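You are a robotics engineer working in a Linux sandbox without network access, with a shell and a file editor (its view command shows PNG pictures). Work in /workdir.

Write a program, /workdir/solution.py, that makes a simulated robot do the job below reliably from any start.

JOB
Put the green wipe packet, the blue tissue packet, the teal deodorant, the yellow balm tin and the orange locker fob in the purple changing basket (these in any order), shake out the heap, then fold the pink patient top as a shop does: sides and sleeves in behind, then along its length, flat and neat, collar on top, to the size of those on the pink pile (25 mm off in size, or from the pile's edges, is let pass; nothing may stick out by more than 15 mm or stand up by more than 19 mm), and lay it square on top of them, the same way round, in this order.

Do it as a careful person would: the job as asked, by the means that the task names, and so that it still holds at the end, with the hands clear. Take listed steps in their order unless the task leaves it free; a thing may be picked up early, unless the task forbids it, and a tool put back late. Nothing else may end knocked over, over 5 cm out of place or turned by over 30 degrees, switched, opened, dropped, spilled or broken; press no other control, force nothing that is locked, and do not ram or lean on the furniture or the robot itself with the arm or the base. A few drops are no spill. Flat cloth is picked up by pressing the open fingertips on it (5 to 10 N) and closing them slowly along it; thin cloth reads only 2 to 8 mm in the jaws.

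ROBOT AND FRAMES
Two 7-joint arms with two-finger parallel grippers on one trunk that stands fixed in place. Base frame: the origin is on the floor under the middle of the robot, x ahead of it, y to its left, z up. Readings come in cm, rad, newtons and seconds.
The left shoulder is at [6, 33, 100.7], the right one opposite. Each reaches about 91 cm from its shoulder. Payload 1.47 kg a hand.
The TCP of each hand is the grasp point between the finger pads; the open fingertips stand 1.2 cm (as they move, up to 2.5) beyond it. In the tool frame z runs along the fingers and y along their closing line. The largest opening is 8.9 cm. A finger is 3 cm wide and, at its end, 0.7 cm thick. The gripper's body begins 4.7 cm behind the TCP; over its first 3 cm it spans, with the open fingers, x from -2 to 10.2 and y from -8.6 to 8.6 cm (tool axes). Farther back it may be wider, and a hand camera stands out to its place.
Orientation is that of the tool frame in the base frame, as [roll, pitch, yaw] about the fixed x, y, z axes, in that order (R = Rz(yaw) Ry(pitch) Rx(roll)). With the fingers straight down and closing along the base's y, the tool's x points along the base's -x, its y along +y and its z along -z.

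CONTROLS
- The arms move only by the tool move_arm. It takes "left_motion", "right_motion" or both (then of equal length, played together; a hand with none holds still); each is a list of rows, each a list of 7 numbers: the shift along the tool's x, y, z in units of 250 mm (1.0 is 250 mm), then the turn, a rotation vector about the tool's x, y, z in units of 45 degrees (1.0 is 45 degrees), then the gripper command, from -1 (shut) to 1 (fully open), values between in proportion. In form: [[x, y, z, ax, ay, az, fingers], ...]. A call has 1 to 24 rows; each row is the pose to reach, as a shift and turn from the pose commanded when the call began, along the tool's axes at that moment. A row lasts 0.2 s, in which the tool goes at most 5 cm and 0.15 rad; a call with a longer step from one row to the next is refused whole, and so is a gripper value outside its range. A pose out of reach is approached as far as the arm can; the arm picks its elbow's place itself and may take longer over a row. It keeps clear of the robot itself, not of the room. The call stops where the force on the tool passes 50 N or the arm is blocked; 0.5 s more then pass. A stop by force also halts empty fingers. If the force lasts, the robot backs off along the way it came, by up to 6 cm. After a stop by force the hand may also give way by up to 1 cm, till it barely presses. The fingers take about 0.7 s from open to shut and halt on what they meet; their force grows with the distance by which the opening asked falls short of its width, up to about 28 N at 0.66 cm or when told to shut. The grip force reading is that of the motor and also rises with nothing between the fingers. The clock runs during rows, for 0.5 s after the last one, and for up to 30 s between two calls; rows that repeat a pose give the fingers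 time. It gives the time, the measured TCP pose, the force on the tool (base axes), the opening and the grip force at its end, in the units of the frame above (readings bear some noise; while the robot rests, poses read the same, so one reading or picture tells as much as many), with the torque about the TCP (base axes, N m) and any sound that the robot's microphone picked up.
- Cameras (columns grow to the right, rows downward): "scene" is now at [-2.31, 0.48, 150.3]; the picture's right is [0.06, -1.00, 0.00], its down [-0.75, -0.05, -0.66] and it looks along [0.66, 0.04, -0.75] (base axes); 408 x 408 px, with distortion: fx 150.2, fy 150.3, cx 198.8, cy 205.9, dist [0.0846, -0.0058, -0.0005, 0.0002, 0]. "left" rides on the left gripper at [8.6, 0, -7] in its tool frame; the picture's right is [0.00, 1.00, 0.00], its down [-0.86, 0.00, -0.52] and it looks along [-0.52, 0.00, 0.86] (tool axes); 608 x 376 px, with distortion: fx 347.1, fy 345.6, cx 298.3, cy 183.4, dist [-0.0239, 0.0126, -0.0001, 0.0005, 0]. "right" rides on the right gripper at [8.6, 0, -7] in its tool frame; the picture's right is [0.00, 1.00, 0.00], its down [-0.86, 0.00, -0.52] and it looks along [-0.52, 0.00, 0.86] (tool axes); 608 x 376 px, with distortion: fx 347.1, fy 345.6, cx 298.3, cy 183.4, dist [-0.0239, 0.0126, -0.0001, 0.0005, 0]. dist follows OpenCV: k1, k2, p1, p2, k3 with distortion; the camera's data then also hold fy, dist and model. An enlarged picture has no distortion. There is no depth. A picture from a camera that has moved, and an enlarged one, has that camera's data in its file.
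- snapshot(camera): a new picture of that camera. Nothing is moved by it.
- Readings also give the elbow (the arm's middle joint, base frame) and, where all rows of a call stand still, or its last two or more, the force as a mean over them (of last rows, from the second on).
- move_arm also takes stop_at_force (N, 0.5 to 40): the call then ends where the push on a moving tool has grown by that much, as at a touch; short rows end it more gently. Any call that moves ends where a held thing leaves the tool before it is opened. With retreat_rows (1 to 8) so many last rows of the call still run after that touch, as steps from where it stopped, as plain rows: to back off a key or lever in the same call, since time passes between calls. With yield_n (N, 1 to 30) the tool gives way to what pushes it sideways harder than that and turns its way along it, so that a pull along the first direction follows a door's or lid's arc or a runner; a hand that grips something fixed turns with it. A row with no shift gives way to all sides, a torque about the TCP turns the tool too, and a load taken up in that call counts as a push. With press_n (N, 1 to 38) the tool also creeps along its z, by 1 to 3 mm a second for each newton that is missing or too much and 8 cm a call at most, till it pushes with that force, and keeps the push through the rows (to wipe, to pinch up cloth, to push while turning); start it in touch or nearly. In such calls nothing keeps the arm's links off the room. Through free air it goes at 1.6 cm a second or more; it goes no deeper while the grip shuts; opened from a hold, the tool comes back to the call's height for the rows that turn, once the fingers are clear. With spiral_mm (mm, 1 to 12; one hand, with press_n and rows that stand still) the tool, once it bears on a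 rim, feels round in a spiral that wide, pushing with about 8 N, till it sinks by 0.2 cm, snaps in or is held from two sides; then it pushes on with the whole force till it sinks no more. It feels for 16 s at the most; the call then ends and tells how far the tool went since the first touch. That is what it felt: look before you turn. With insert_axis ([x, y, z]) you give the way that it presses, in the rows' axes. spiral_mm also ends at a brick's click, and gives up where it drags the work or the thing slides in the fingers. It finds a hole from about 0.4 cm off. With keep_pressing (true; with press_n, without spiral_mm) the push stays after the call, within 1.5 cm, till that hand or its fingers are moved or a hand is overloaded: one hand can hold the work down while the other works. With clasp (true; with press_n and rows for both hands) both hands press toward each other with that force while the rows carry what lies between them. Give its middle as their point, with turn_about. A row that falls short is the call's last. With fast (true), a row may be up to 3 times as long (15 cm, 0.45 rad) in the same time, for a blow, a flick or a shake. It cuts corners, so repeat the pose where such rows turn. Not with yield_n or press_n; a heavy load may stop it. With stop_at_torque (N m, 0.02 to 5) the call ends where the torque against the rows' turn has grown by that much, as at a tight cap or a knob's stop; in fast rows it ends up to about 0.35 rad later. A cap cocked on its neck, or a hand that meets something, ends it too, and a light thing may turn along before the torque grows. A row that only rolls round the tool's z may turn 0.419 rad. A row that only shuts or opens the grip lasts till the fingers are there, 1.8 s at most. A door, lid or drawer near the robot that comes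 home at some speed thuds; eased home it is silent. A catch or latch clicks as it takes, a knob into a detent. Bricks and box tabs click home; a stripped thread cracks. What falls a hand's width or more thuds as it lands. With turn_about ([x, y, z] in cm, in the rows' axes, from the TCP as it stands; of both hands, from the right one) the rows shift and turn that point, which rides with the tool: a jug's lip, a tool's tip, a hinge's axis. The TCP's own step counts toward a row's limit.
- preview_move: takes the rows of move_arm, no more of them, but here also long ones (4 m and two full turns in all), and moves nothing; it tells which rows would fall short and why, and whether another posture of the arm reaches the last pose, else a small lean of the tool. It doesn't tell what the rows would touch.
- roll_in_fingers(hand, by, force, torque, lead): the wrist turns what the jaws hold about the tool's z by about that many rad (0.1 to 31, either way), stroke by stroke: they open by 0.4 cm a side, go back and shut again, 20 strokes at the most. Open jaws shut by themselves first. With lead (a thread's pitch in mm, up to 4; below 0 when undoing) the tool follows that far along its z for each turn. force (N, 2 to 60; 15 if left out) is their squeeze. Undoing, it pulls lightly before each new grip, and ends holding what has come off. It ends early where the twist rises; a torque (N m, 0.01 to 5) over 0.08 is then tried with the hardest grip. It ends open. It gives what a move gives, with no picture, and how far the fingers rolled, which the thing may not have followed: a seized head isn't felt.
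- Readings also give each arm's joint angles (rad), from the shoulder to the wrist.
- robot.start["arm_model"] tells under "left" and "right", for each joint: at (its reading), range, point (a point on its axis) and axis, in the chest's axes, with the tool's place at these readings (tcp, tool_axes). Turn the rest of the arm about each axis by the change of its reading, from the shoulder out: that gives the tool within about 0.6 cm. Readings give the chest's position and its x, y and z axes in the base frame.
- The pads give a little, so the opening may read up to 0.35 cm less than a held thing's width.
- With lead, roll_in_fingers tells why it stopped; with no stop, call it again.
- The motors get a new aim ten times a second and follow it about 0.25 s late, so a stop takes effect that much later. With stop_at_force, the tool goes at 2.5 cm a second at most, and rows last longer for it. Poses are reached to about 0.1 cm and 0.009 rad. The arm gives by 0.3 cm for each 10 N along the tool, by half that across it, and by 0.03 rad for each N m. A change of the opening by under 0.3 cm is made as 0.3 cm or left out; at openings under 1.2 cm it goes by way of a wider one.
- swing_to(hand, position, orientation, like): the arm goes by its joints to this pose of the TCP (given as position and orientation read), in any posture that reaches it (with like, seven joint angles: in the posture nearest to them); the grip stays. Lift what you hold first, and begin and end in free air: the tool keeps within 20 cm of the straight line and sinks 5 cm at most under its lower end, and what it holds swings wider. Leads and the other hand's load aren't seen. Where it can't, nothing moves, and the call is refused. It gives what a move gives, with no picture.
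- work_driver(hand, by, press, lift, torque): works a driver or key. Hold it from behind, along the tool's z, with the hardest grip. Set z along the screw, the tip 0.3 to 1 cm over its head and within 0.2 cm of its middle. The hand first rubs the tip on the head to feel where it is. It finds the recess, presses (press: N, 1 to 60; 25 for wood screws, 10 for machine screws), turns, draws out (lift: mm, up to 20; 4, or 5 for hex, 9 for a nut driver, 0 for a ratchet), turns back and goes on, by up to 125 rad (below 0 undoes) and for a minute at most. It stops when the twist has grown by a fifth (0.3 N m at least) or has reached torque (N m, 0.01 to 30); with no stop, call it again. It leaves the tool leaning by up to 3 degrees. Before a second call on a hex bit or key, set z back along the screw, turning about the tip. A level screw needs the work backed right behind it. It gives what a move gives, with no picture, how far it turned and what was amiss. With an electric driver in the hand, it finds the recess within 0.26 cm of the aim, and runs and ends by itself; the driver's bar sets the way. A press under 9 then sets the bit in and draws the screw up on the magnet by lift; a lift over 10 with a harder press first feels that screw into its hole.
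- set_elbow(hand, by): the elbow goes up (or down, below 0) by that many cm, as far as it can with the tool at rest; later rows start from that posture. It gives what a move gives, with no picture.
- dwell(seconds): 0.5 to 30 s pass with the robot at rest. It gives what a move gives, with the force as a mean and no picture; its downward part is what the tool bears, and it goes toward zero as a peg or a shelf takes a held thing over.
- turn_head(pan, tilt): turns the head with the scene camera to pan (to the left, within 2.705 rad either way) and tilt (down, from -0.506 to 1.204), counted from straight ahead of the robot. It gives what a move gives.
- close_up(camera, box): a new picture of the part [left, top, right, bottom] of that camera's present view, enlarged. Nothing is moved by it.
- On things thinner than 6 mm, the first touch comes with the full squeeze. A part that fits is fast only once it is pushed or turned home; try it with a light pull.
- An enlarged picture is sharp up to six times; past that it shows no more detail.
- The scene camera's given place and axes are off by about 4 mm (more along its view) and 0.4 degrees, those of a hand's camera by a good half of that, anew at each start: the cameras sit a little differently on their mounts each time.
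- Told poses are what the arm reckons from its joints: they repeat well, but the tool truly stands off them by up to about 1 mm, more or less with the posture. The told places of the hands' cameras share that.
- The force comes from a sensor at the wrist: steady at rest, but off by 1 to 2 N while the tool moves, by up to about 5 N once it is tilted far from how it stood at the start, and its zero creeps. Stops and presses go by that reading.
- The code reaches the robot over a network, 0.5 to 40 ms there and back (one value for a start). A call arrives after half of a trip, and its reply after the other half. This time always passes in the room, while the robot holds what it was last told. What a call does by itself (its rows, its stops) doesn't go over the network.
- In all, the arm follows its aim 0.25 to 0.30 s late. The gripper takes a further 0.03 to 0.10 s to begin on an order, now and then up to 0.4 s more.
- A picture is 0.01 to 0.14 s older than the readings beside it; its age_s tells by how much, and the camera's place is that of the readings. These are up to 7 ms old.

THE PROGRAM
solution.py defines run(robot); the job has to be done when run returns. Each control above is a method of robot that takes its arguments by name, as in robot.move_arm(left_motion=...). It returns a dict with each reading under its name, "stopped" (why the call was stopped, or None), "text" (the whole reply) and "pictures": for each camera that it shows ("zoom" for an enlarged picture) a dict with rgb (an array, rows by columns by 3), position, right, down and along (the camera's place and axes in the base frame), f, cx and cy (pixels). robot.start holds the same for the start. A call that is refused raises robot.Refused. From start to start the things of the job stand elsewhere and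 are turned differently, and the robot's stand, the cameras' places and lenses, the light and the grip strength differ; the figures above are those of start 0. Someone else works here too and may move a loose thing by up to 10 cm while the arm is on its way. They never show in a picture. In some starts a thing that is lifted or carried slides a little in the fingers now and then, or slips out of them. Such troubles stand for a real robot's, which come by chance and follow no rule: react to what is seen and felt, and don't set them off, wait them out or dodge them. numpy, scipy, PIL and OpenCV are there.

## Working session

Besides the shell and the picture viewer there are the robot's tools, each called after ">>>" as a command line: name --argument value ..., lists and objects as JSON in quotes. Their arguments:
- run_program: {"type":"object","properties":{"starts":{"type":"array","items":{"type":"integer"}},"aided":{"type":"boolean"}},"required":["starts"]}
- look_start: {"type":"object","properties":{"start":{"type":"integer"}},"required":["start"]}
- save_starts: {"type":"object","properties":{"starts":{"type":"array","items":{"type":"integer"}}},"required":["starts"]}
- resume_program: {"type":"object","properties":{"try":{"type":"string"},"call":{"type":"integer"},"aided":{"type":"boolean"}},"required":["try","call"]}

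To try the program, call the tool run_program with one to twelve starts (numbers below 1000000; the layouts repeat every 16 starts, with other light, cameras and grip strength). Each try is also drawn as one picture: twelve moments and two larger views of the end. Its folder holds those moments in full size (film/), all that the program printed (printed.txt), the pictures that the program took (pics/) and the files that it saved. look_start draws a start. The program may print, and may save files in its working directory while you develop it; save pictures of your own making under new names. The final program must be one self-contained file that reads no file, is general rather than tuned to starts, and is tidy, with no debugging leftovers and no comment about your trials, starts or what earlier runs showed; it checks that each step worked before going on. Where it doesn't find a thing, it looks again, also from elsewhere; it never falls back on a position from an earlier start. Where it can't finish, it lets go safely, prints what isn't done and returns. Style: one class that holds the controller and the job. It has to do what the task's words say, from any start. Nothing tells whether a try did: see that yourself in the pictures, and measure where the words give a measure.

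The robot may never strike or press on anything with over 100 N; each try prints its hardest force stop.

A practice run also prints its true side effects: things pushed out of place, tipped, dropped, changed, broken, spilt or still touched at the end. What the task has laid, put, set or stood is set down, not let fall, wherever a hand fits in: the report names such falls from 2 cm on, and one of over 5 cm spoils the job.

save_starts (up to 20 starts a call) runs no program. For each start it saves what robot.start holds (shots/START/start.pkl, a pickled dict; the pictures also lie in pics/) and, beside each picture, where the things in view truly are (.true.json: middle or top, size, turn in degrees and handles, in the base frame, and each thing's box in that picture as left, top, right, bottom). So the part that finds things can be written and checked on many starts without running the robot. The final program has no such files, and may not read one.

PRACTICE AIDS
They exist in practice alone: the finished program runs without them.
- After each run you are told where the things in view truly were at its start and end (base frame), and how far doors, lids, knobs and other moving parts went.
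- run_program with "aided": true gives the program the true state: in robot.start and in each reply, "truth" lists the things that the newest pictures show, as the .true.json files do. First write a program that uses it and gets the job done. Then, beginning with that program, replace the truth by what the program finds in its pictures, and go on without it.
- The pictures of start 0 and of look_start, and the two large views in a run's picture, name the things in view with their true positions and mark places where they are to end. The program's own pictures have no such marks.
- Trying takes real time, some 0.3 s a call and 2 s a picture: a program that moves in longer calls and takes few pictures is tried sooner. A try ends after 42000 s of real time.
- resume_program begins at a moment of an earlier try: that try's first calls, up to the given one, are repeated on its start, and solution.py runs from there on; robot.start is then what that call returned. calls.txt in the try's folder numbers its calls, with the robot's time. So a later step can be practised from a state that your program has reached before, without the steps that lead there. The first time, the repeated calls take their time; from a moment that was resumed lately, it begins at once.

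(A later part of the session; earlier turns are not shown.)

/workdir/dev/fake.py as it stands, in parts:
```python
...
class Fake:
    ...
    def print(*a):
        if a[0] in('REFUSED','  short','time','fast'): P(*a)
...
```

```bash
cd /workdir; cat src/p4* src/p5*; cat dev/build.py dev/dbg.py dev/x3.py
```

```text
    # ---- Folding

    def look_at_cloth(self, hand, spot, height=102):
        """A picture from above the spot, and the spots round it that the top covers."""
        picture = self.look_down(hand, spot, height)
        return picture, self.spread((spot[0] - 22, spot[0] + 22), (spot[1] - 30, spot[1] + 30), picture, 0.2)

    def pinch_folds(self, heading, **grips):
        """Pinches up front and back in ridges along the heading; a grip is (point, lean, shift for another try)."""
        for attempt, thickness in enumerate((0.3, 0.3, 0.1)):
            self.pinch(**{hand: (np.add(point, attempt * np.append(shift, 0)), self.tool(heading, lean))
                          for hand, (point, lean, shift) in grips.items()})
            grips = {hand: grip for hand, grip in grips.items() if not self.holds(hand) or self.opening(hand) < thickness}
            if not grips:
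                return
            self.go(*self.letting_go(*grips, jaws=6.0, back=3))
        raise RuntimeError("the top could not be pinched")

    def holding(self, hand, point, heading, least=10.0):
        """The pose that has the fingertips at the point and the fold between them along the heading."""
        turn = self.outward(hand, point + 2 * UP, least, 63, ridge=heading)
        return point - FINGER * turn[:, 2], turn

    def line(self, x, y, z, heading, least=0.0):
        """A leg that brings the middle of the fold between the hands there, the fold along the heading."""
        return {hand: self.holding(hand, (x, y, z) + along * self.way(heading), heading, least) for hand, along in self.fold.items()}

    def note_fold(self, front):
        self.fold = {front: self.span() / 2, OTHER[front]: -self.span() / 2}

    def shoulder(self, neck):
        """Where the fold of the side to the right of the neck is taken."""
        return np.append(neck[0] + self.turned(neck[1]) @ (-4.9, -WIDTH / 2), TABLE)

    def take_side(self):
        """Takes the fold of the right side at the hem and the shoulder; tells if the top lies face up."""
        y = self.middle()[1] - WIDTH / 2
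        self.go(*self.letting_go("right"), self.shifted((0, -4, -2), "left"))
        hem = self.edge(self.look_at_cloth("right", (58, y + 3), 96)[1], np.array([60, y]), -AHEAD)
        self.pinch_folds(0, right=((max(hem[0] + 3, 51), y, TABLE), 0, 1.5 * AHEAD))
        shift = np.array([28 - self.place("right")[0], 8, 0])
        self.go(self.shifted(4 * UP, "right"),
                {"right": (self.place("right") + shift + 6 * UP, None), "left": (self.place("left") + shift, self.tool(20, -25))}, step=3)
        self.check("right")
        self.go(*self.letting_go("left"), self.at("left", (46, 40, 104), least=10))
        self.straighten("left")
        guess = np.array([80, self.tip("right")[1] + WIDTH / 2])
        picture, spots = self.look_at_cloth("left", guess - 2)
        neck = self.find_neck(spots, guess, 0, 17)
        if neck[2] > 0.7:
            raise RuntimeError("the neck is not at the top's far end")
        front = self.neckline(picture, neck, TABLE + 0.5)
        print('neck', neck, 'front', front, 'hem', hem)  #D
        shoulder = self.shoulder(neck)
        self.pinch_folds(0, left=(shoulder, self.lean("left", shoulder + 3 * UP, 15, 61) + 3, -1.5 * AHEAD))
        return front > 0.5

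    def turn_side(self, y):
        """Lifts the top by the fold of its side and turns that to lie from right to left, the shoulder left."""
        self.note_fold("left")
        start, legs = self.middle(), []
        for heading, z in ((0, 90), (15, 106), (35, 118), (60, 123), (90, 124)):
            part = heading / 90
            legs.append(self.line(start[0] + (72 - start[0]) * part ** 2, start[1] + (y - start[1]) * part, z, heading, 30 * part))
        self.go(*legs)
        self.hang_side()

    def hang_side(self):
        self.check(*SIDE)
        self.stretch(63, 1.6, 2.3)
        self.note_fold("left")
        self.shake(*SIDE)
        self.hanging(*SIDE)

    def lying(self, xs, y, over):
        """A leg that holds the side's fold that far over the table at the shoulder, and over the pile at the hem."""
        return {hand: self.holding(hand, np.array([x, y + self.fold[hand], floor + over]), 90)
                for hand, x, floor in zip(SIDE, xs, (TABLE, PILE_TOP))}

    def turn_over(self):
        """Lays the top down toward the robot, which turns it face up, and takes the fold of its other side."""
        y = self.tray_edge(74) - 10 + self.fold["left"]
        self.go(self.line(84, y, 122, 90), self.line(85, y, 112, 90), self.lying((50.5, 48.5), y, 1.7), step=3.5)
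        self.part(-1.5)
        guess, hem = self.tip("left")[:2] + (11, 5), self.tip("right")[:2] + (WIDTH - 3, 1.5)
        self.go(*self.letting_go(*SIDE, back=12), self.aside(*SIDE))
        self.straighten(*SIDE, beyond=0.3)
        self.look_down("right", hem, 104)  #D
        self.go(self.aside("right"))  #D
        neck = self.find_neck(self.look_at_cloth("left", guess + (5, -4))[1], guess, 90, 12)
        print('turn over', guess, neck, hem)  #D
        if neck[2] > 0.7:
            raise RuntimeError("the neck is not where it should be")
        self.pinch_folds(90, left=(self.shoulder(neck), 0, -1.5 * LEFT), right=((*hem, PILE_TOP), 0, 2 * LEFT))
        self.note_fold("left")
        self.go(self.line(72, y + 2, 92, 90), self.line(72, y + 4, 124, 90))
        self.hang_side()

    def fold_sides(self):
        """Lays the hanging top down so that both sides and sleeves end under it; gives where its length is to be folded."""
        crease = max(self.tray_edge(56), self.tray_edge(76)) + 6.5
        y = crease + LENGTH - 5.5 - self.fold["left"]
        self.go(self.line(76, y, 124, 90), self.line(74, y, TABLE + 45, 90), self.line(43, y, TABLE + 26, 90, 10),
                self.line(55, y, TABLE + 24, 90, 10), self.lying((74, 74), y, 2.5), step=3.5)
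        for _ in range(3):  # drawing the upper fold away rolls the lower one after it by half as much
            self.check(*SIDE)
            spots = self.spread((46, 72), (crease - 4, crease + 32))
            lacks = []
            for station in (crease + 26, crease + 1):
                far = np.interp(station, *np.array([self.tip("right"), self.tip("left")]).T[1::-1]) + 1.8
                lacks.append(WIDTH - far + self.edge(spots, np.array([70, station]), -AHEAD)[0])
            print('lacks', lacks)  #D
            pulls = {"left": lacks[0], "right": 1.5 * lacks[1] - 0.5 * lacks[0] - 0.5}
            if max(pulls.values()) < 0.6:
                break
            self.go({hand: self.holding(hand, self.tip(hand) + (min(max(1.8 * pull, 0), 82 - self.tip(hand)[0]), 0, 0), 90)
                     for hand, pull in pulls.items()}, step=2)
        self.go({hand: (self.place(hand) - (0, 0.8 * side, 0.8), None) for hand, side in SIDE.items()})
        self.go(*self.letting_go(*SIDE, jaws=3.0, back=10), self.aside(*SIDE))
        return crease

    def take_crease(self, crease):
        """Pinches both edges of the strip where it is to be folded, and lifts it there."""
        self.straighten(*SIDE, beyond=0.3)
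        self.zoom([(44, crease - 30, TABLE), (90, crease + 42, TABLE)])  #D
        picture, spots = self.look_at_cloth("left", (68, crease + 15), 110)
        crease = np.percentile(spots[:, 1], 99.8) - LENGTH - 0.3
        near, far = np.array([[self.edge(spots, np.array([68, crease + along]), way)[0] for along in range(2, 31, 7)] for way in (-AHEAD, AHEAD)])
        neck = self.find_neck(spots, np.array([(near[-1] + far[-1]) / 2, crease + LENGTH]), 90, 12)
        print('strip', crease, near, far, neck, self.neckline(picture, neck, TABLE + 0.8))  #D
        self.go(self.at("left", (48, crease + 16, 96), least=20))
        lean = self.lean("right", (far[0] - 2.5, crease, TABLE + 3), 18, 61.5)  # the left hand ducks under the right arm
        self.pinch_folds(0, left=((near[0] + 2, crease, TABLE), lean + 17, AHEAD), right=((far[0] - 2.5, crease, TABLE), lean, -AHEAD))
        self.note_fold("right")
        x = self.middle()[0]
        self.go(self.shifted(10 * UP, *SIDE), self.line(x - 2, crease, 99, -20, 30), self.line(x - 5, crease - 2, 114, -55, 35))
        self.check(*SIDE)

    def over_pile(self, ahead, height, least=35):
        """A leg that holds the crease square to the pile, that far past its near edge and that high over it."""
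        middle, angle = self.pile[:2]
        return self.line(*middle + self.turned(angle) @ (ahead - LENGTH / 2, 0), PILE_TOP + height, np.degrees(angle) - 90, least)

    def lay_on_pile(self):
        self.go(self.over_pile(*SWING[0]), rest=6)
        self.straighten(*SIDE, beyond=0.6)
        self.zoom([(*self.pile[0] - 26, 120), (*self.pile[0] + 26, TABLE)])  #D
        self.go(*[self.over_pile(*row) for row in SWING[1:]], step=14.8)
        self.zoom([(*self.pile[0] - 26, TABLE), (*self.pile[0] + 26, TABLE)])  #D
        self.go(self.over_pile(2.5, 2.0, 48), step=2.5)
        self.check(*SIDE)
        self.zoom([(*self.pile[0] - 26, TABLE), (*self.pile[0] + 26, TABLE)])  #D
        self.go(*self.letting_go(*SIDE, jaws=2.5))
        self.go(self.shifted(12 * UP, *SIDE), self.parked(*SIDE))
        self.zoom([(*self.pile[0] - 26, TABLE), (*self.pile[0] + 26, TABLE)])  #D
        self.look_down("right", self.pile[0], 116)
        self.go(self.parked("right"))

    def fold_top(self):
        self.take_hem()
        self.lay_out()
        self.fold_laid()

    def fold_laid(self):
        face_up = self.take_side()
        self.turn_side(self.tray_edge(70) + 14)
        if not face_up:
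            self.turn_over()
        self.take_crease(self.fold_sides())
        self.lay_on_pile()

    # ---- The job

    def work(self):
        self.get_ready()
        self.survey()
        for name in ITEMS:
            if not self.stow(name):
                print(f"Not done: the {name} is not in the basket.")
        for _ in range(3):
            try:
                return self.fold_top()
            except (RuntimeError, self.robot.Refused) as trouble:
                print(f"Starting over: {trouble}.")


def run(robot):
    Job(robot).work()
#!/usr/bin/env python3
# usage: build.py [--final] [extra dev files...]   joins src/p*.py into solution.py
import sys, glob, re, py_compile
args = sys.argv[1:]; final = '--final' in args; args = [a for a in args if a != '--final']
parts = [open(f).read() for f in sorted(glob.glob('/workdir/src/p*.py'))]
text = ''.join(parts).replace('#CONSTANTS\n', open('/workdir/src/constants.txt').read())
if final: text = ''.join(l for l in text.splitlines(True) if not l.rstrip().endswith('#D'))
for a in args: text += '\n' + open('/workdir/dev/' + a).read()
open('/workdir/solution.py', 'w').write(text); py_compile.compile('/workdir/solution.py', doraise=True); print(len(text.splitlines()), 'lines')

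import time
_log = open('log.txt', 'w')
def print(*a):
    _log.write(' '.join(map(str, a))+'\n'); _log.flush()
np.set_printoptions(precision=1, suppress=True, linewidth=250)
class Spy:
    def __init__(s, robot):
        s._r = robot; s.start = robot.start; s.Refused = robot.Refused; s.n = 0; s.truth = {}; s.t0 = time.time(); s.t = 0
    def __getattr__(s, name):
        f = getattr(s._r, name)
        def call(**kw):
            r = f(**kw); s.n += 1; msg = ''
            for t in r.get('truth') or []:
                if t['name'] != 'folded pink top' or t['centre'][2] > 76.5: s.truth[t['name']] = t
                if t['name'] == 'pink patient top': msg += ' TRUTH '+str({k: v for k, v in t.items() if k in ('own_corners', 'neck', 'top_z', 'lies_open', 'corners')})
            if 'time' in r:
                rows = max(len(kw.get(h+'_motion', [])) for h in ('left', 'right'))
                msg += f" t {r['time']} late {r['time']-s.t-rows*0.2-0.5:.1f}"; s.t = r['time']
                for h in ('left', 'right'):
                    if h+'_motion' in kw or kw.get('hand') == h:
                        msg += f" | {h[0]} {np.array(r[h+'_position'])} F {np.array(r[h+'_contact_force'])} o {r[h+'_opening']} j {np.array(r[h+'_joint angles'])}"
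                msg += ' '+' '.join(l for l in r['text'].split('\n') if not l.startswith(('time', 'left_', 'right_', 'chest', 'head', 'left joints', 'right joints')))[:260]
            print(f'#{s.n} {time.time()-s.t0:.0f}s {name}{msg}')
            return r
        return call
class Late(Exception): pass
def run(robot):
    robot = Spy(robot); j = Job(robot); play = j.play
    def limited(paths, **kw):
        if robot.t > 520: raise Late()
        return play(paths, **kw)
    j.play = limited
    for name in ('hang', 'hand_over', 'hold_up', 'take_next_corner', 'flip', 'lay_out', 'take_side', 'turn_side', 'turn_over', 'fold_sides', 'take_crease', 'lay_on_pile'):
        def wrap(f, name=name):
            def g(*a):
                print('==', name, 'after call', robot.n, 't', robot.t, 'STATE', repr(dict(pile=(j.pile[0].tolist(), float(j.pile[1])), basket=(j.basket[0].tolist(), float(j.basket[1])), jaws=j.jaws, fold={h: float(v) for h, v in j.fold.items()}, head=Rotation.from_matrix(j.head_error).as_rotvec().tolist())))
                return f(*a)
            return g
        setattr(j, name, wrap(getattr(j, name)))
    try: j.work()
    except Late: print('LATE')
```

```bash
cd /workdir; cat dev/necks.py dev/off.py dev/stage.py dev/idx.py; ls runs/020_start213 runs/020_start213/pics | head -120; grep -v '^#' runs/020_start213/log.txt | cut -c1-330 | tail -40
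```

```text
exec(open('/workdir/dev/off.py').read())
from idx import *
import builtins
def state(idx):
    for d in idx:
        if 'STATE' in d['line']: return ast.literal_eval(d['line'].split('STATE ')[1])
def jobfor(run):
    idx=index(run); j=job(); S=state(idx); j.pile=(np.array(S['pile'][0]),S['pile'][1]); j.basket=(np.array(S['basket'][0]),S['basket'][1])
    j.head_error=Rotation.from_rotvec(S['head']).as_matrix(); seen=set()
    for d in idx:
        if 'file' in d:
            cam='left' if 'left' in d['file'] else 'right' if 'right' in d['file'] else 'scene'
            if cam not in seen: seen.add(cam); pic(j,d['file'])
            if len(seen)==3: break
    return j,idx
def rect(j,f,xs,ys,z=74.6,pitch=0.1):
    p=pic(j,f); g=j.level_grid(xs,ys,z,pitch); im=cv2.remap(cv2.imread(f),j.project(p,g).astype(np.float32),None,cv2.INTER_LINEAR)
    return np.ascontiguousarray(im[::-1,::-1]), lambda q:(int((ys[1]-q[1])/pitch),int((xs[1]-q[0])/pitch))
def cases(runs,stage,cam,nth=0):
    for run in runs:
        j,idx=jobfor(run)
        for i,d in enumerate(idx):
            if d['line'].startswith('== '+stage):
                got=[]; truth=None
                for e in idx[i+1:]:
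                    if e['line'].startswith('=='): break
                    truth=e.get('truth',truth)
                    if 'file' in e and cam in os.path.basename(e['file']): got.append((e,truth))
                if len(got)>nth: yield run,j,got[nth][0],got[nth][1]
if __name__=='__main__':
    ims=[]
    for run,j,d,T in cases(sorted(glob.glob('/workdir/runs/020_start*')),'take_side','left'):
        n=T['neck']; im,px=rect(j,d['file'],(n[0]-30,n[0]+10),(n[1]-30,n[1]+30),pitch=0.1)
        cv2.circle(im,px(n),3,(0,0,255),-1)
        for c in T['own_corners'][2:]: cv2.circle(im,px(c),3,(255,0,0),-1)
        h=T['own_corners']; cv2.putText(im,f"{run[-3:]} #{d['n']} {'front' if h[0][1]>h[1][1] else 'back'} {n}",(3,13),0,0.45,(0,255,255),1); ims.append(im)
    while len(ims)%3: ims.append(ims[0]*0)
    cv2.imwrite('/tmp/m.png',np.vstack([np.hstack(ims[i:i+3]) for i in range(0,len(ims),3)]))
import sys, importlib.util, subprocess, json, glob, os, re, ast, pickle
sys.path.insert(0,'/workdir/dev')
from util import *
np.set_printoptions(precision=2,suppress=True,linewidth=220)
parts=''.join(open(f).read() for f in sorted(glob.glob('/workdir/src/p*.py'))).replace('#CONSTANTS\n', open('/workdir/src/constants.txt').read())
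exec(compile(parts,'job','exec'))
def job():
    j=Job.__new__(Job); j.table_tint={}; j.head_error=np.eye(3); return j
def pic(j,f):
    cam='left' if 'left' in f else 'right' if 'right' in f else 'scene'
    return j.develop(loadpic(f),cam)
def layout(s):
    T={}
    for f in glob.glob(f'/workdir/shots/{s%16}/pics/*.true.json'):
        for t in json.load(open(f))['things']: T.setdefault(t['name'],t)
    return T
import sys; sys.path.insert(0,'/workdir/dev')
from idx import *
def pics(run, first, last=None, which=-1):
    idx=index(run); starts=[i for i,d in enumerate(idx) if d['line'].startswith('== '+first)]
    if not starts: return []
    out=[]
    for d in idx[starts[which]+1:]:
        if last and d['line'].startswith(tuple('== '+l for l in last.split(','))): break
        if 'file' in d: out.append((d['file'], run.split('start')[1]+' #%d'%d['n']))
    return out
if __name__=='__main__':
    run, first, last, cols, H = sys.argv[1], sys.argv[2], sys.argv[3], int(sys.argv[4]), int(sys.argv[5]); items=[]
    for s in sys.argv[6:]: items+=pics(f'/workdir/runs/{run}_start{s}', first, None if last=='-' else last)
    montage(items,'/tmp/m.png',cols,H); print(len(items))
import re, glob, os, sys, ast, numpy as np
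def index(run):
    """list of dicts for every log line; picture calls get 'file'"""
    files = sorted(f for f in glob.glob(run + '/pics/*.png') if not os.path.basename(f).startswith('000'))
    out = []; k = 0
    for l in open(run + '/log.txt'):
        l = l.rstrip('\n'); d = dict(line=l)
        m = re.match(r'#(\d+) (\d+)s (\w+)', l)
        if m:
            d.update(n=int(m[1]), real=int(m[2]), call=m[3])
            t = re.search(r"TRUTH (\{.*?\})", l)
            if t: d['truth'] = ast.literal_eval(t[1])
            for h in 'lr':
                p = re.search(r'\| %s \[(.*?)\] F \[(.*?)\] o ([\d.]+)' % h, l)
                if p: d[h] = np.array(p[1].split(), float); d[h + 'F'] = np.array(p[2].split(), float); d[h + 'o'] = float(p[3])
            t = re.search(r' t ([\d.]+) late', l)
            if t: d['t'] = float(t[1])
            if m[3] in ('snapshot', 'close_up') and k < len(files): d['file'] = files[k]; k += 1
        out.append(d)
    return out
def before(idx, prefix):
    res = []; last = None
    for d in idx:
        if 'file' in d: last = d
        if d['line'].startswith(prefix): res.append((last, d['line']))
    return res
def montage(items, out, cols, H):
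    import cv2
    ims = []
    for f, label in items:
        im = cv2.imread(f); im = cv2.resize(im, (int(im.shape[1] * H / im.shape[0]), H), interpolation=cv2.INTER_AREA)
        cv2.putText(im, label, (3, 13), 0, 0.42, (0, 255, 255), 1); ims.append(im)
    rows = [np.hstack(ims[i:i + cols]) for i in range(0, len(ims), cols)]
    W = max(r.shape[1] for r in rows)
    cv2.imwrite(out, np.vstack([np.pad(r, ((0, 0), (0, W - r.shape[1]), (0, 0))) for r in rows]))
runs/020_start213:
calls.txt
film
film.png
log.txt
pics
printed.txt
solution.py

runs/020_start213/pics:
000_left.json
000_left.png
000_right.json
000_right.png
000_scene.json
000_scene.png
005_scene.json
005_scene.png
006_zoom.json
006_zoom.png
007_zoom.json
007_zoom.png
009_right.json
009_right.png
013_left.json
013_left.png
015_left.json
015_left.png
018_left.json
018_left.png
020_left.json
020_left.png
032_left.json
032_left.png
034_left.json
034_left.png
036_left.json
036_left.png
047_left.json
047_left.png
050_left.json
050_left.png
052_left.json
052_left.png
063_left.json
063_left.png
066_left.json
066_left.png
068_left.json
068_left.png
079_left.json
079_left.png
081_left.json
081_left.png
083_left.json
083_left.png
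097_zoom.json
097_zoom.png
106_zoom.json
106_zoom.png
108_zoom.json
108_zoom.png
119_zoom.json
119_zoom.png
121_zoom.json
121_zoom.png
136_zoom.json
136_zoom.png
140_zoom.json
140_zoom.png
154_zoom.json
154_zoom.png
159_zoom.json
159_zoom.png
170_zoom.json
170_zoom.png
175_zoom.json
175_zoom.png
178_right.json
178_right.png
186_left.json
186_left.png
197_zoom.json
197_zoom.png
201_zoom.json
201_zoom.png
203_zoom.json
203_zoom.png
205_zoom.json
205_zoom.png
210_zoom.json
210_zoom.png
212_left.json
212_left.png
222_zoom.json
222_zoom.png
224_zoom.json
224_zoom.png
226_zoom.json
226_zoom.png
230_zoom.json
230_zoom.png
232_right.json
232_right.png
== take_next_corner after call 110 t 176.2 STATE {'pile': ([75.2064246369536, -28.550797774308364], -0.06711591409127493), 'basket': ([70.02471475300194, 50.78740355972249], -0.17453226673111688), 'jaws': {'left': 0.0, 'right': 0.0}, 'fold': {}, 'head': [0.0006640167285868202, 0.0013480146422290772, 0.004849932364890017]}
next corner right 21.0 15.298410839007795 40.5 44
tip left [70.   5.3] [67.5  0.6]
pinch {'left': ([69.1, 0.7, 74.0], 0.68)}
== hold_up after call 116 t 193.9 STATE {'pile': ([75.2064246369536, -28.550797774308364], -0.06711591409127493), 'basket': ([70.02471475300194, 50.78740355972249], -0.17453226673111688), 'jaws': {'left': 0, 'right': 0.0}, 'fold': {}, 'head': [0.0006640167285868202, 0.0013480146422290772, 0.004849932364890017]}
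stretch 46.0 0.4
stretch 48.8 0.2
stretch 51.6 0.6
stretch 54.4 0.8
stretch 57.2 1.8
outline ('left', 'right') 56.5 [ 0  0  0  0  0  0  0  3  6  8 42 42 42 42 42 42 42 42 42 42 42 41 41 40 40  6  3  0  0  0  0  0]
hold None 56.5 0.97 45.0 42.5
== flip after call 125 t 206.1 STATE {'pile': ([75.2064246369536, -28.550797774308364], -0.06711591409127493), 'basket': ([70.02471475300194, 50.78740355972249], -0.17453226673111688), 'jaws': {'left': 0.0, 'right': 0.0}, 'fold': {}, 'head': [0.0006640167285868202, 0.0013480146422290772, 0.004849932364890017]}
tip left [69.  34.3] [69.2 36.6]
tip right [69.  -5.7] [70.2 -5.7]
pinch {'left': ([71.0, 34.2, 74.0], 0.81), 'right': ([72.1, -3.8, 74.0], 0.31)}
== hold_up after call 133 t 227.7 STATE {'pile': ([75.2064246369536, -28.550797774308364], -0.06711591409127493), 'basket': ([70.02471475300194, 50.78740355972249], -0.17453226673111688), 'jaws': {'left': 0, 'right': 0}, 'fold': {}, 'head': [0.0006640167285868202, 0.0013480146422290772, 0.004849932364890017]}
stretch 35.8 0.2
stretch 38.6 2.8
outline ('left', 'right') 37.0 [ 0  0  0  0  0  0 48 48 50 51 52 52 52 52 52 52 51 50 47 44 44  0  0  0  0  0]
hold hem 37.0 0.93 46.0 53.0
== lay_out after call 139 t 238.4 STATE {'pile': ([75.2064246369536, -28.550797774308364], -0.06711591409127493), 'basket': ([70.02471475300194, 50.78740355972249], -0.17453226673111688), 'jaws': {'left': 0.0, 'right': 0.0}, 'fold': {}, 'head': [0.0006640167285868202, 0.0013480146422290772, 0.004849932364890017]}
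laid out 109.9999999999998 2547.2000000000003 [np.float64(34.28), np.float64(41.56), np.float64(42.44), np.float64(47.68), np.float64(56.800000000000004), np.float64(53.36), np.float64(31.0)]
== take_side after call 143 t 244.4 STATE {'pile': ([75.2064246369536, -28.550797774308364], -0.06711591409127493), 'basket': ([70.02471475300194, 50.78740355972249], -0.17453226673111688), 'jaws': {'left': 0.0, 'right': 0.0}, 'fold': {}, 'head': [0.0006640167285868202, 0.0013480146422290772, 0.004849932364890017]}
pinch {'right': ([51.0, -5.1, 74.0], 0.36)}
neck (array([86.3, 18.3]), np.float64(0.10471975511965978), np.float64(0.3811654095143231)) front 0.8847603 hem [47.8 -5.1]
pinch {'left': ([82.9, 4.0, 74.0], 0.52)}
== turn_side after call 156 t 278.9 STATE {'pile': ([75.2064246369536, -28.550797774308364], -0.06711591409127493), 'basket': ([70.02471475300194, 50.78740355972249], -0.17453226673111688), 'jaws': {'left': 0, 'right': 0}, 'fold': {}, 'head': [0.0006640167285868202, 0.0013480146422290772, 0.004849932364890017]}
stretch 57.9 0.2
stretch 59.5 0.3
stretch 61.1 1.4
outline ('left', 'right') 61.9 [ 0  0  0  0  0  0 20 28 28 28 28 28 27 38 38 38 38 38 38 38 44 45 46 49 50 46 38 17  0  0  0  0  0  0]
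== fold_sides after call 163 t 290.2 STATE {'pile': ([75.2064246369536, -28.550797774308364], -0.06711591409127493), 'basket': ([70.02471475300194, 50.78740355972249], -0.17453226673111688), 'jaws': {'left': 0.0, 'right': 0.0}, 'fold': {'left': 30.92951659464093, 'right': -30.92951659464093}, 'head': [0.0006640167285868202, 0.00
lacks [np.float64(3.0500000000000043), np.float64(3.5500000000000043)]
lacks [np.float64(0.2772642798376168), np.float64(1.845399167824361)]
lacks [np.float64(0.16463750733414173), np.float64(1.8519331242333479)]
== take_crease after call 173 t 305.6 STATE {'pile': ([75.2064246369536, -28.550797774308364], -0.06711591409127493), 'basket': ([70.02471475300194, 50.78740355972249], -0.17453226673111688), 'jaws': {'left': 6.0, 'right': 6.0}, 'fold': {'left': 30.92951659464093, 'right': -30.92951659464093}, 'head': [0.0006640167285868202, 0.0
strip -8.324826122109688 [56.  55.4 55.2 54.5 54.2] [82.4 83.2 83.2 83.3 83.2] (array([70.2, 27.1]), np.float64(1.5184364492350666), np.float64(0.47293605545920825)) 0.8649206
pinch {'left': ([58.0, -8.3, 74.0], 0.65), 'right': ([79.9, -8.3, 74.0], 0.75)}
== lay_on_pile after call 182 t 333.1 STATE {'pile': ([75.2064246369536, -28.550797774308364], -0.06711591409127493), 'basket': ([70.02471475300194, 50.78740355972249], -0.17453226673111688), 'jaws': {'left': 0, 'right': 0}, 'fold': {'right': 11.045384059429052, 'left': -11.045384059429052}, 'head': [0.0006640167285868202, 0.001
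```

```bash
cd /workdir; python3 dev/stage.py 020 lay_out - 4 380 213
```

```text
14
```

View /tmp/m.png

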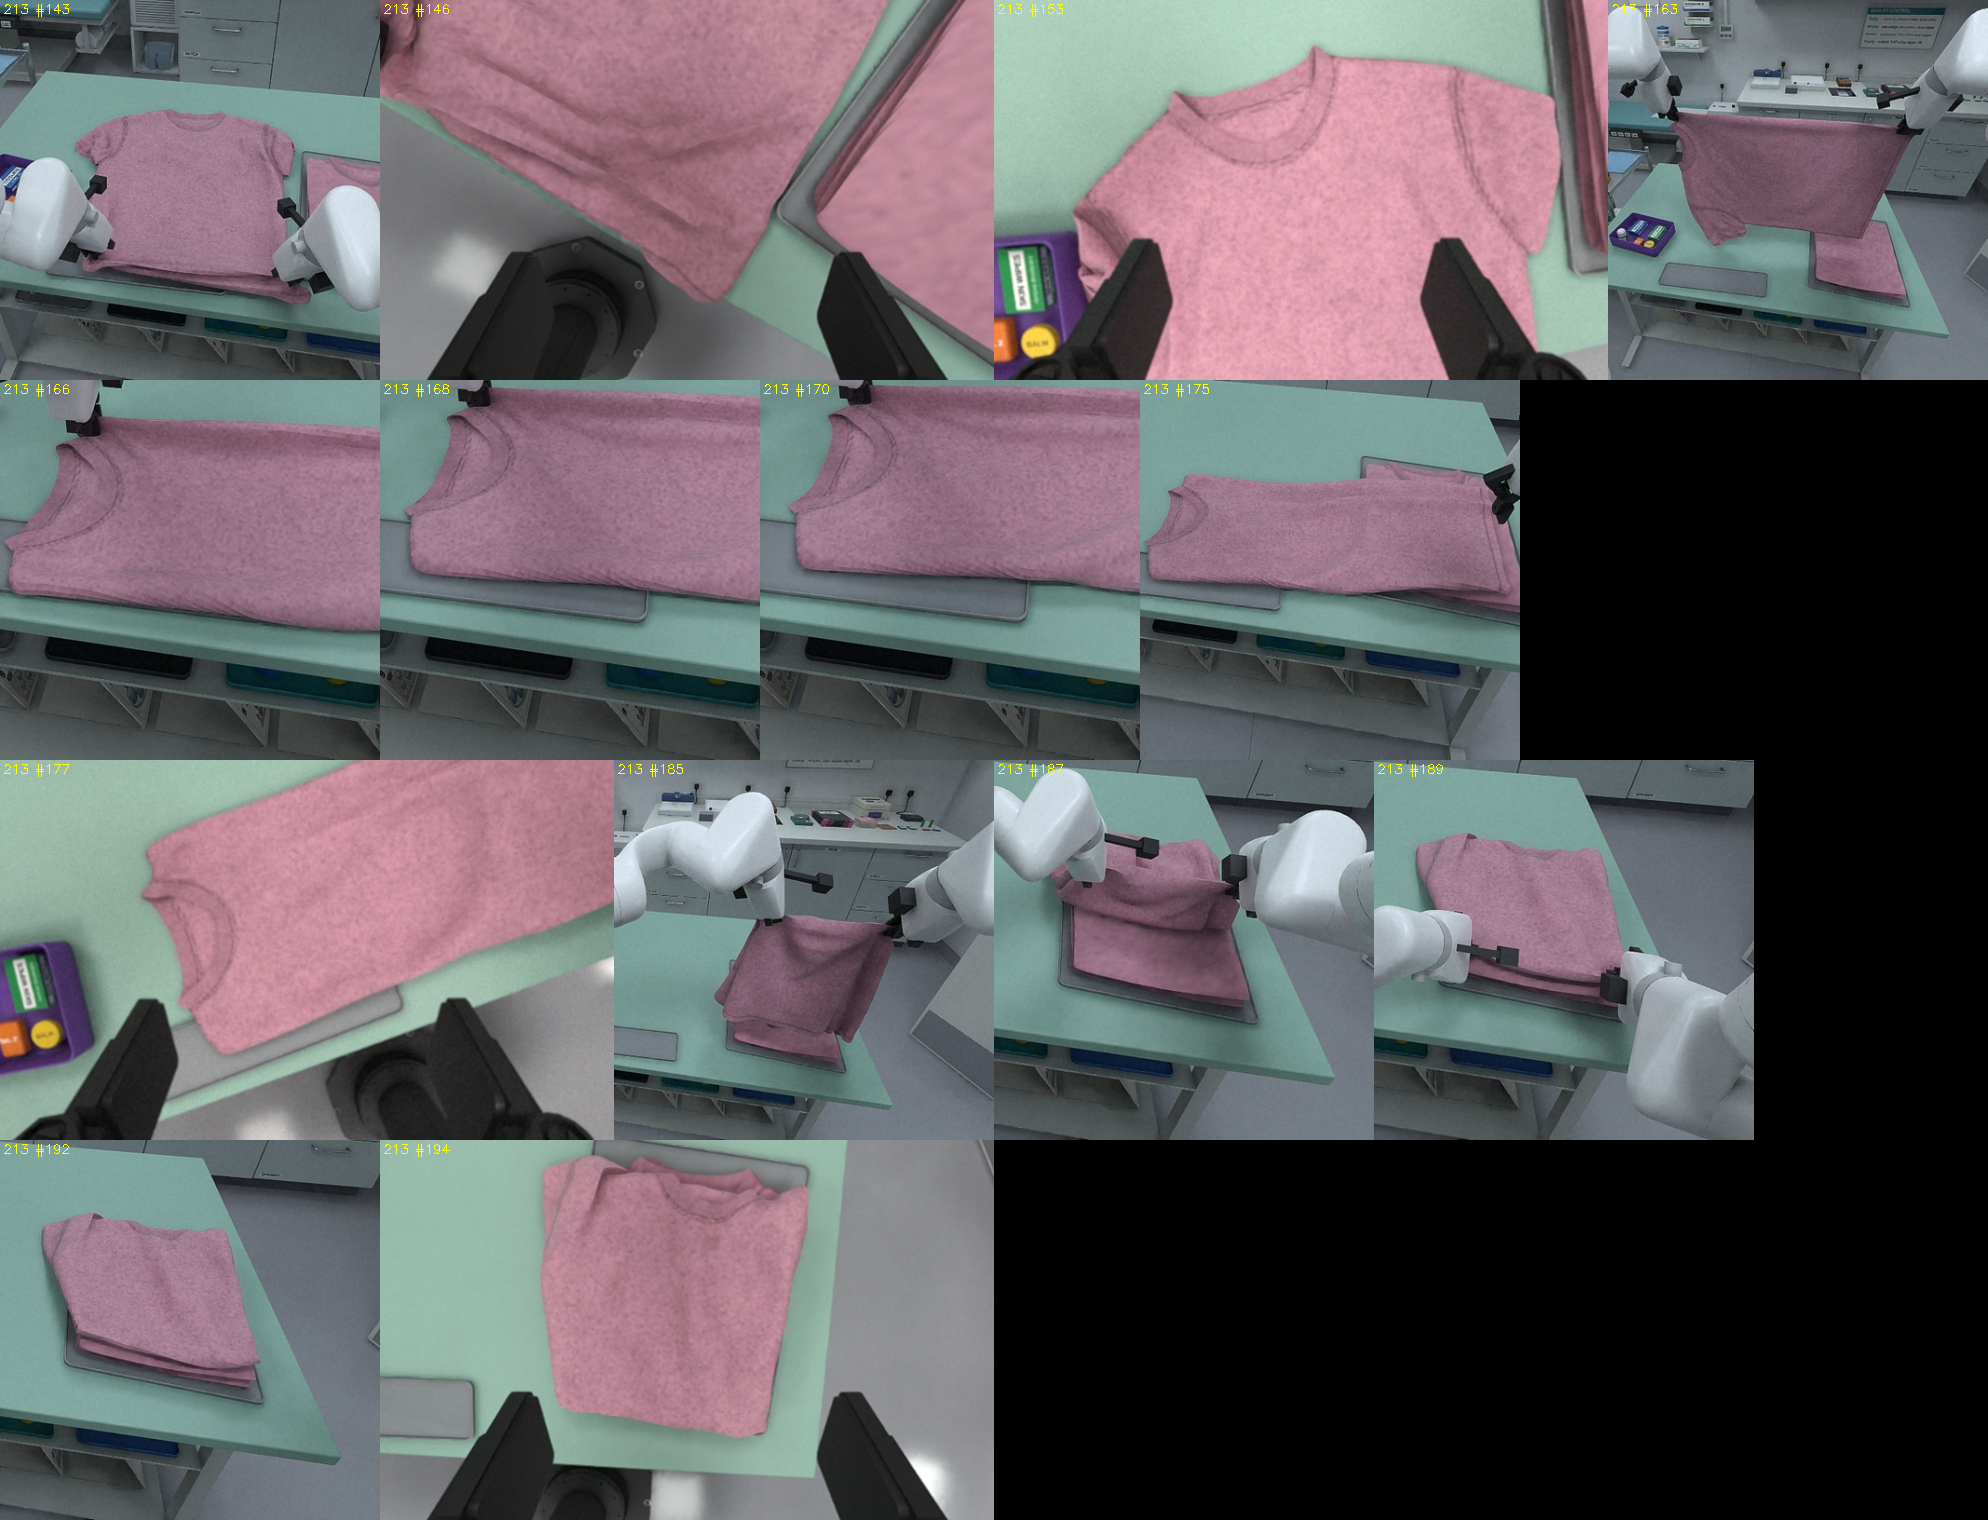

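```bash
cd /workdir; python3 - <<'E'
import json,glob,numpy as np
T={}
for f in glob.glob('shots/5/pics/*.true.json'):
    for t in json.load(open(f))['things']: T.setdefault(t['name'],t)
for k,t in T.items(): print(k,{a:b for a,b in t.items() if a not in('name','box')})
E
sed -n 160,200p runs/020_start213/calls.txt | cut -c1-150; cat runs/020_start213/printed.txt | head; cat dev/prev.py | head -60; cat dev/kin.py
```

```text
green wipe packet {'centre': [55.2, 32.8, 75.4], 'size': [7.0, 4.2, 2.0], 'yaw': 1.0, 'tilt': 0, 'foot_top_z': [74.4, 76.4]}
cubicle basket {'top': [69.9, 50.6, 74.4], 'size': [19.4, 14.4], 'yaw': -100.0}
blue tissue packet {'centre': [55.3, 25.3, 75.5], 'size': [7.0, 4.5, 2.2], 'yaw': 1.0, 'tilt': 0, 'foot_top_z': [74.4, 76.6]}
teal deodorant {'centre': [55.5, 18.3, 77.5], 'size': [3.0, 3.0, 6.2], 'yaw': -89.0, 'tilt': 0, 'foot_top_z': [74.4, 80.6]}
yellow balm tin {'centre': [55.6, 11.9, 75.5], 'size': [3.6, 3.6, 2.2], 'yaw': -89.0, 'tilt': 0, 'foot_top_z': [74.4, 76.6]}
orange locker fob {'centre': [55.7, 5.5, 75.2], 'size': [3.0, 4.6, 1.6], 'yaw': -89.0, 'tilt': 0, 'foot_top_z': [74.4, 76.0]}
pink patient top {'centre': [80.2, 14.3, 78.4], 'corners': [[86.5, 21.8, 80.1], [71.1, 21.3, 74.3], [73.6, -0.3, 74.7], [91.1, 7.1, 75.0]], 'top_z': 88.4, 'own_corners': [[70.8, 13.4, 74.4], [81.2, 16.1, 74.2], [72.1, 1.7, 75.2], [73.3, 20.2, 74.1]], 'lies_open': 0.12, 'neck': [91.1, 11.1, 74.5]}
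toiletries tray {'centre': [55.4, 19.3, 74.4], 'size': [36.0, 9.2, 0.8], 'yaw': -89.0, 'tilt': 0, 'foot_top_z': [74.0, 74.8]}
purple changing basket {'centre': [69.9, 50.6, 76.5], 'size': [20.0, 15.0, 5.0], 'yaw': -100.0, 'tilt': 0, 'foot_top_z': [74.0, 79.0]}
160 286.3 s move_arm
161 287.0 s move_arm
162 290.2 s move_arm
163 290.2 s close_up
164 295.6 s move_arm
165 297.2 s move_arm
166 297.2 s close_up
167 298.5 s move_arm
168 298.6 s close_up
169 299.3 s move_arm
170 299.3 s close_up
171 300.1 s move_arm
172 301.1 s move_arm
173 305.6 s move_arm
174 307.3 s swing_to
175 307.3 s close_up
176 310.5 s move_arm
177 310.5 s snapshot
178 313.2 s move_arm
179 316.2 s move_arm
180 328.4 s move_arm
181 329.9 s move_arm
182 333.1 s move_arm
183 335.8 s move_arm
184 336.9 s set_elbow
185 336.9 s close_up
186 339.7 s move_arm
187 339.7 s close_up
188 341.4 s move_arm
189 341.4 s close_up
190 343.6 s move_arm
191 349.0 s move_arm
192 349.0 s close_up
193 351.9 s move_arm
194 351.9 s snapshot
195 354.1 s move_arm
def rows_for(j, hand, poses, jaws):
    origin, axes = j.aim[hand]
    return [[*axes.T @ (p - origin) / 25, *Rotation.from_matrix(axes.T @ R).as_rotvec() / (np.pi / 4), 2 * jaws / WIDE - 1] for p, R in poses]
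def ppose(point, turn):
    p = point + 0.9 * UP - 2.3 * turn[:, 2] + 1.5 * np.clip(4 * turn[2, 0], -1, 1) * turn[:, 0]
    return [(p - 3 * turn[:, 2] + 4 * UP, turn), (p, turn), (p + 10 * UP, turn)]
def run(robot):
    j = Job(robot); j.get_ready()
    for crease in (8, 3, -3, -9):
        j.go({**j.at('left', (48, crease + 16, 96), 6.0, least=20), **j.at('right', (52, crease - 25, 104), 6.0, least=10)})
        j.straighten('left', 'right', beyond=0.1)
        for near in (51.5, 54.5):
            far = near + 27.5
            base = j.lean('right', (far - 2.5, crease, TABLE + 3), 18, 61)
            for ll, lr in ((base + 8, base + 8), (base, base), (base + 16, base + 16), (base + 16, base), (base + 26, base), (base - 10, base), (base - 10, base + 10), (0, base)):
                L = ppose(np.array([near + 2, crease, TABLE]), j.tool(0, ll)); R = ppose(np.array([far - 2.5, crease, TABLE]), j.tool(0, lr))
                r = robot.preview_move(left_motion=rows_for(j, 'left', L, 6), right_motion=rows_for(j, 'right', R, 6))
                print(crease, near, round(ll), round(lr), r['text'].replace('\n', ' / ')[:330])
import numpy as np, pickle
from scipy.spatial.transform import Rotation as Rot
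S=pickle.load(open('/workdir/shots/0/start.pkl','rb'))
class Arm:
    def __init__(s,h):
        m=S['arm_model'][h]; s.at=np.array(m['at']); s.rng=np.array(m['range']); s.P=np.array(m['point'])+[0,0,100.7]; s.A=np.array(m['axis']); s.A/=np.linalg.norm(s.A,axis=1)[:,None]
        s.t=np.array(m['tcp'])+[0,0,100.7]; s.R=np.array(m['tool_axes']).T
    def fk(s,q):
        R=np.eye(3); t=np.zeros(3); P=[];A=[]
        for i in range(7):
            P.append(R@s.P[i]+t); A.append(R@s.A[i])
            Ri=Rot.from_rotvec(s.A[i]*(q[i]-s.at[i])).as_matrix()
            t=t+R@(s.P[i]-Ri@s.P[i]); R=R@Ri
        return R@s.t+t, R@s.R, np.array(P), np.array(A)
    def ik(s,p,R,q,it=150):
        q=np.array(q,float)
        for _ in range(it):
            t,Rt,P,A=s.fk(q); e=np.r_[p-t, 25*Rot.from_matrix(R@Rt.T).as_rotvec()]
            if np.linalg.norm(e)<0.02: break
            J=np.vstack([np.cross(A,t-P).T,25*A.T]); d=J.T@np.linalg.solve(J@J.T+2*np.eye(6),e)
            q=np.clip(q+d*min(1,0.3/np.abs(d).max()),s.rng[:,0],s.rng[:,1])
        return q,np.linalg.norm(e)
def tool(az,lean,spin=0):
    # leaning outward along azimuth az, camera on the upper side
    R0=np.diag([1.0,-1.0,-1.0])
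    return (Rot.from_euler('z',az)*Rot.from_euler('y',-lean)).as_matrix()@R0@Rot.from_euler('z',spin).as_matrix()
if __name__=='__main__':
    a=Arm('right')
    for z in (75,80,100,120,140,160):
        out=[]
        for lean in (0,15,30,45,60,75,90,110,130):
            q=np.array([0,0.2,0,1.2,0,1.0,0]); best=None
            for r in np.arange(40,95,0.5):
                q2,e=a.ik(np.array([6+r,-33,z]),tool(0,np.radians(lean)),q)
                if e<0.1: best=r; q=q2
            out.append(best)
        print(z,out)
```

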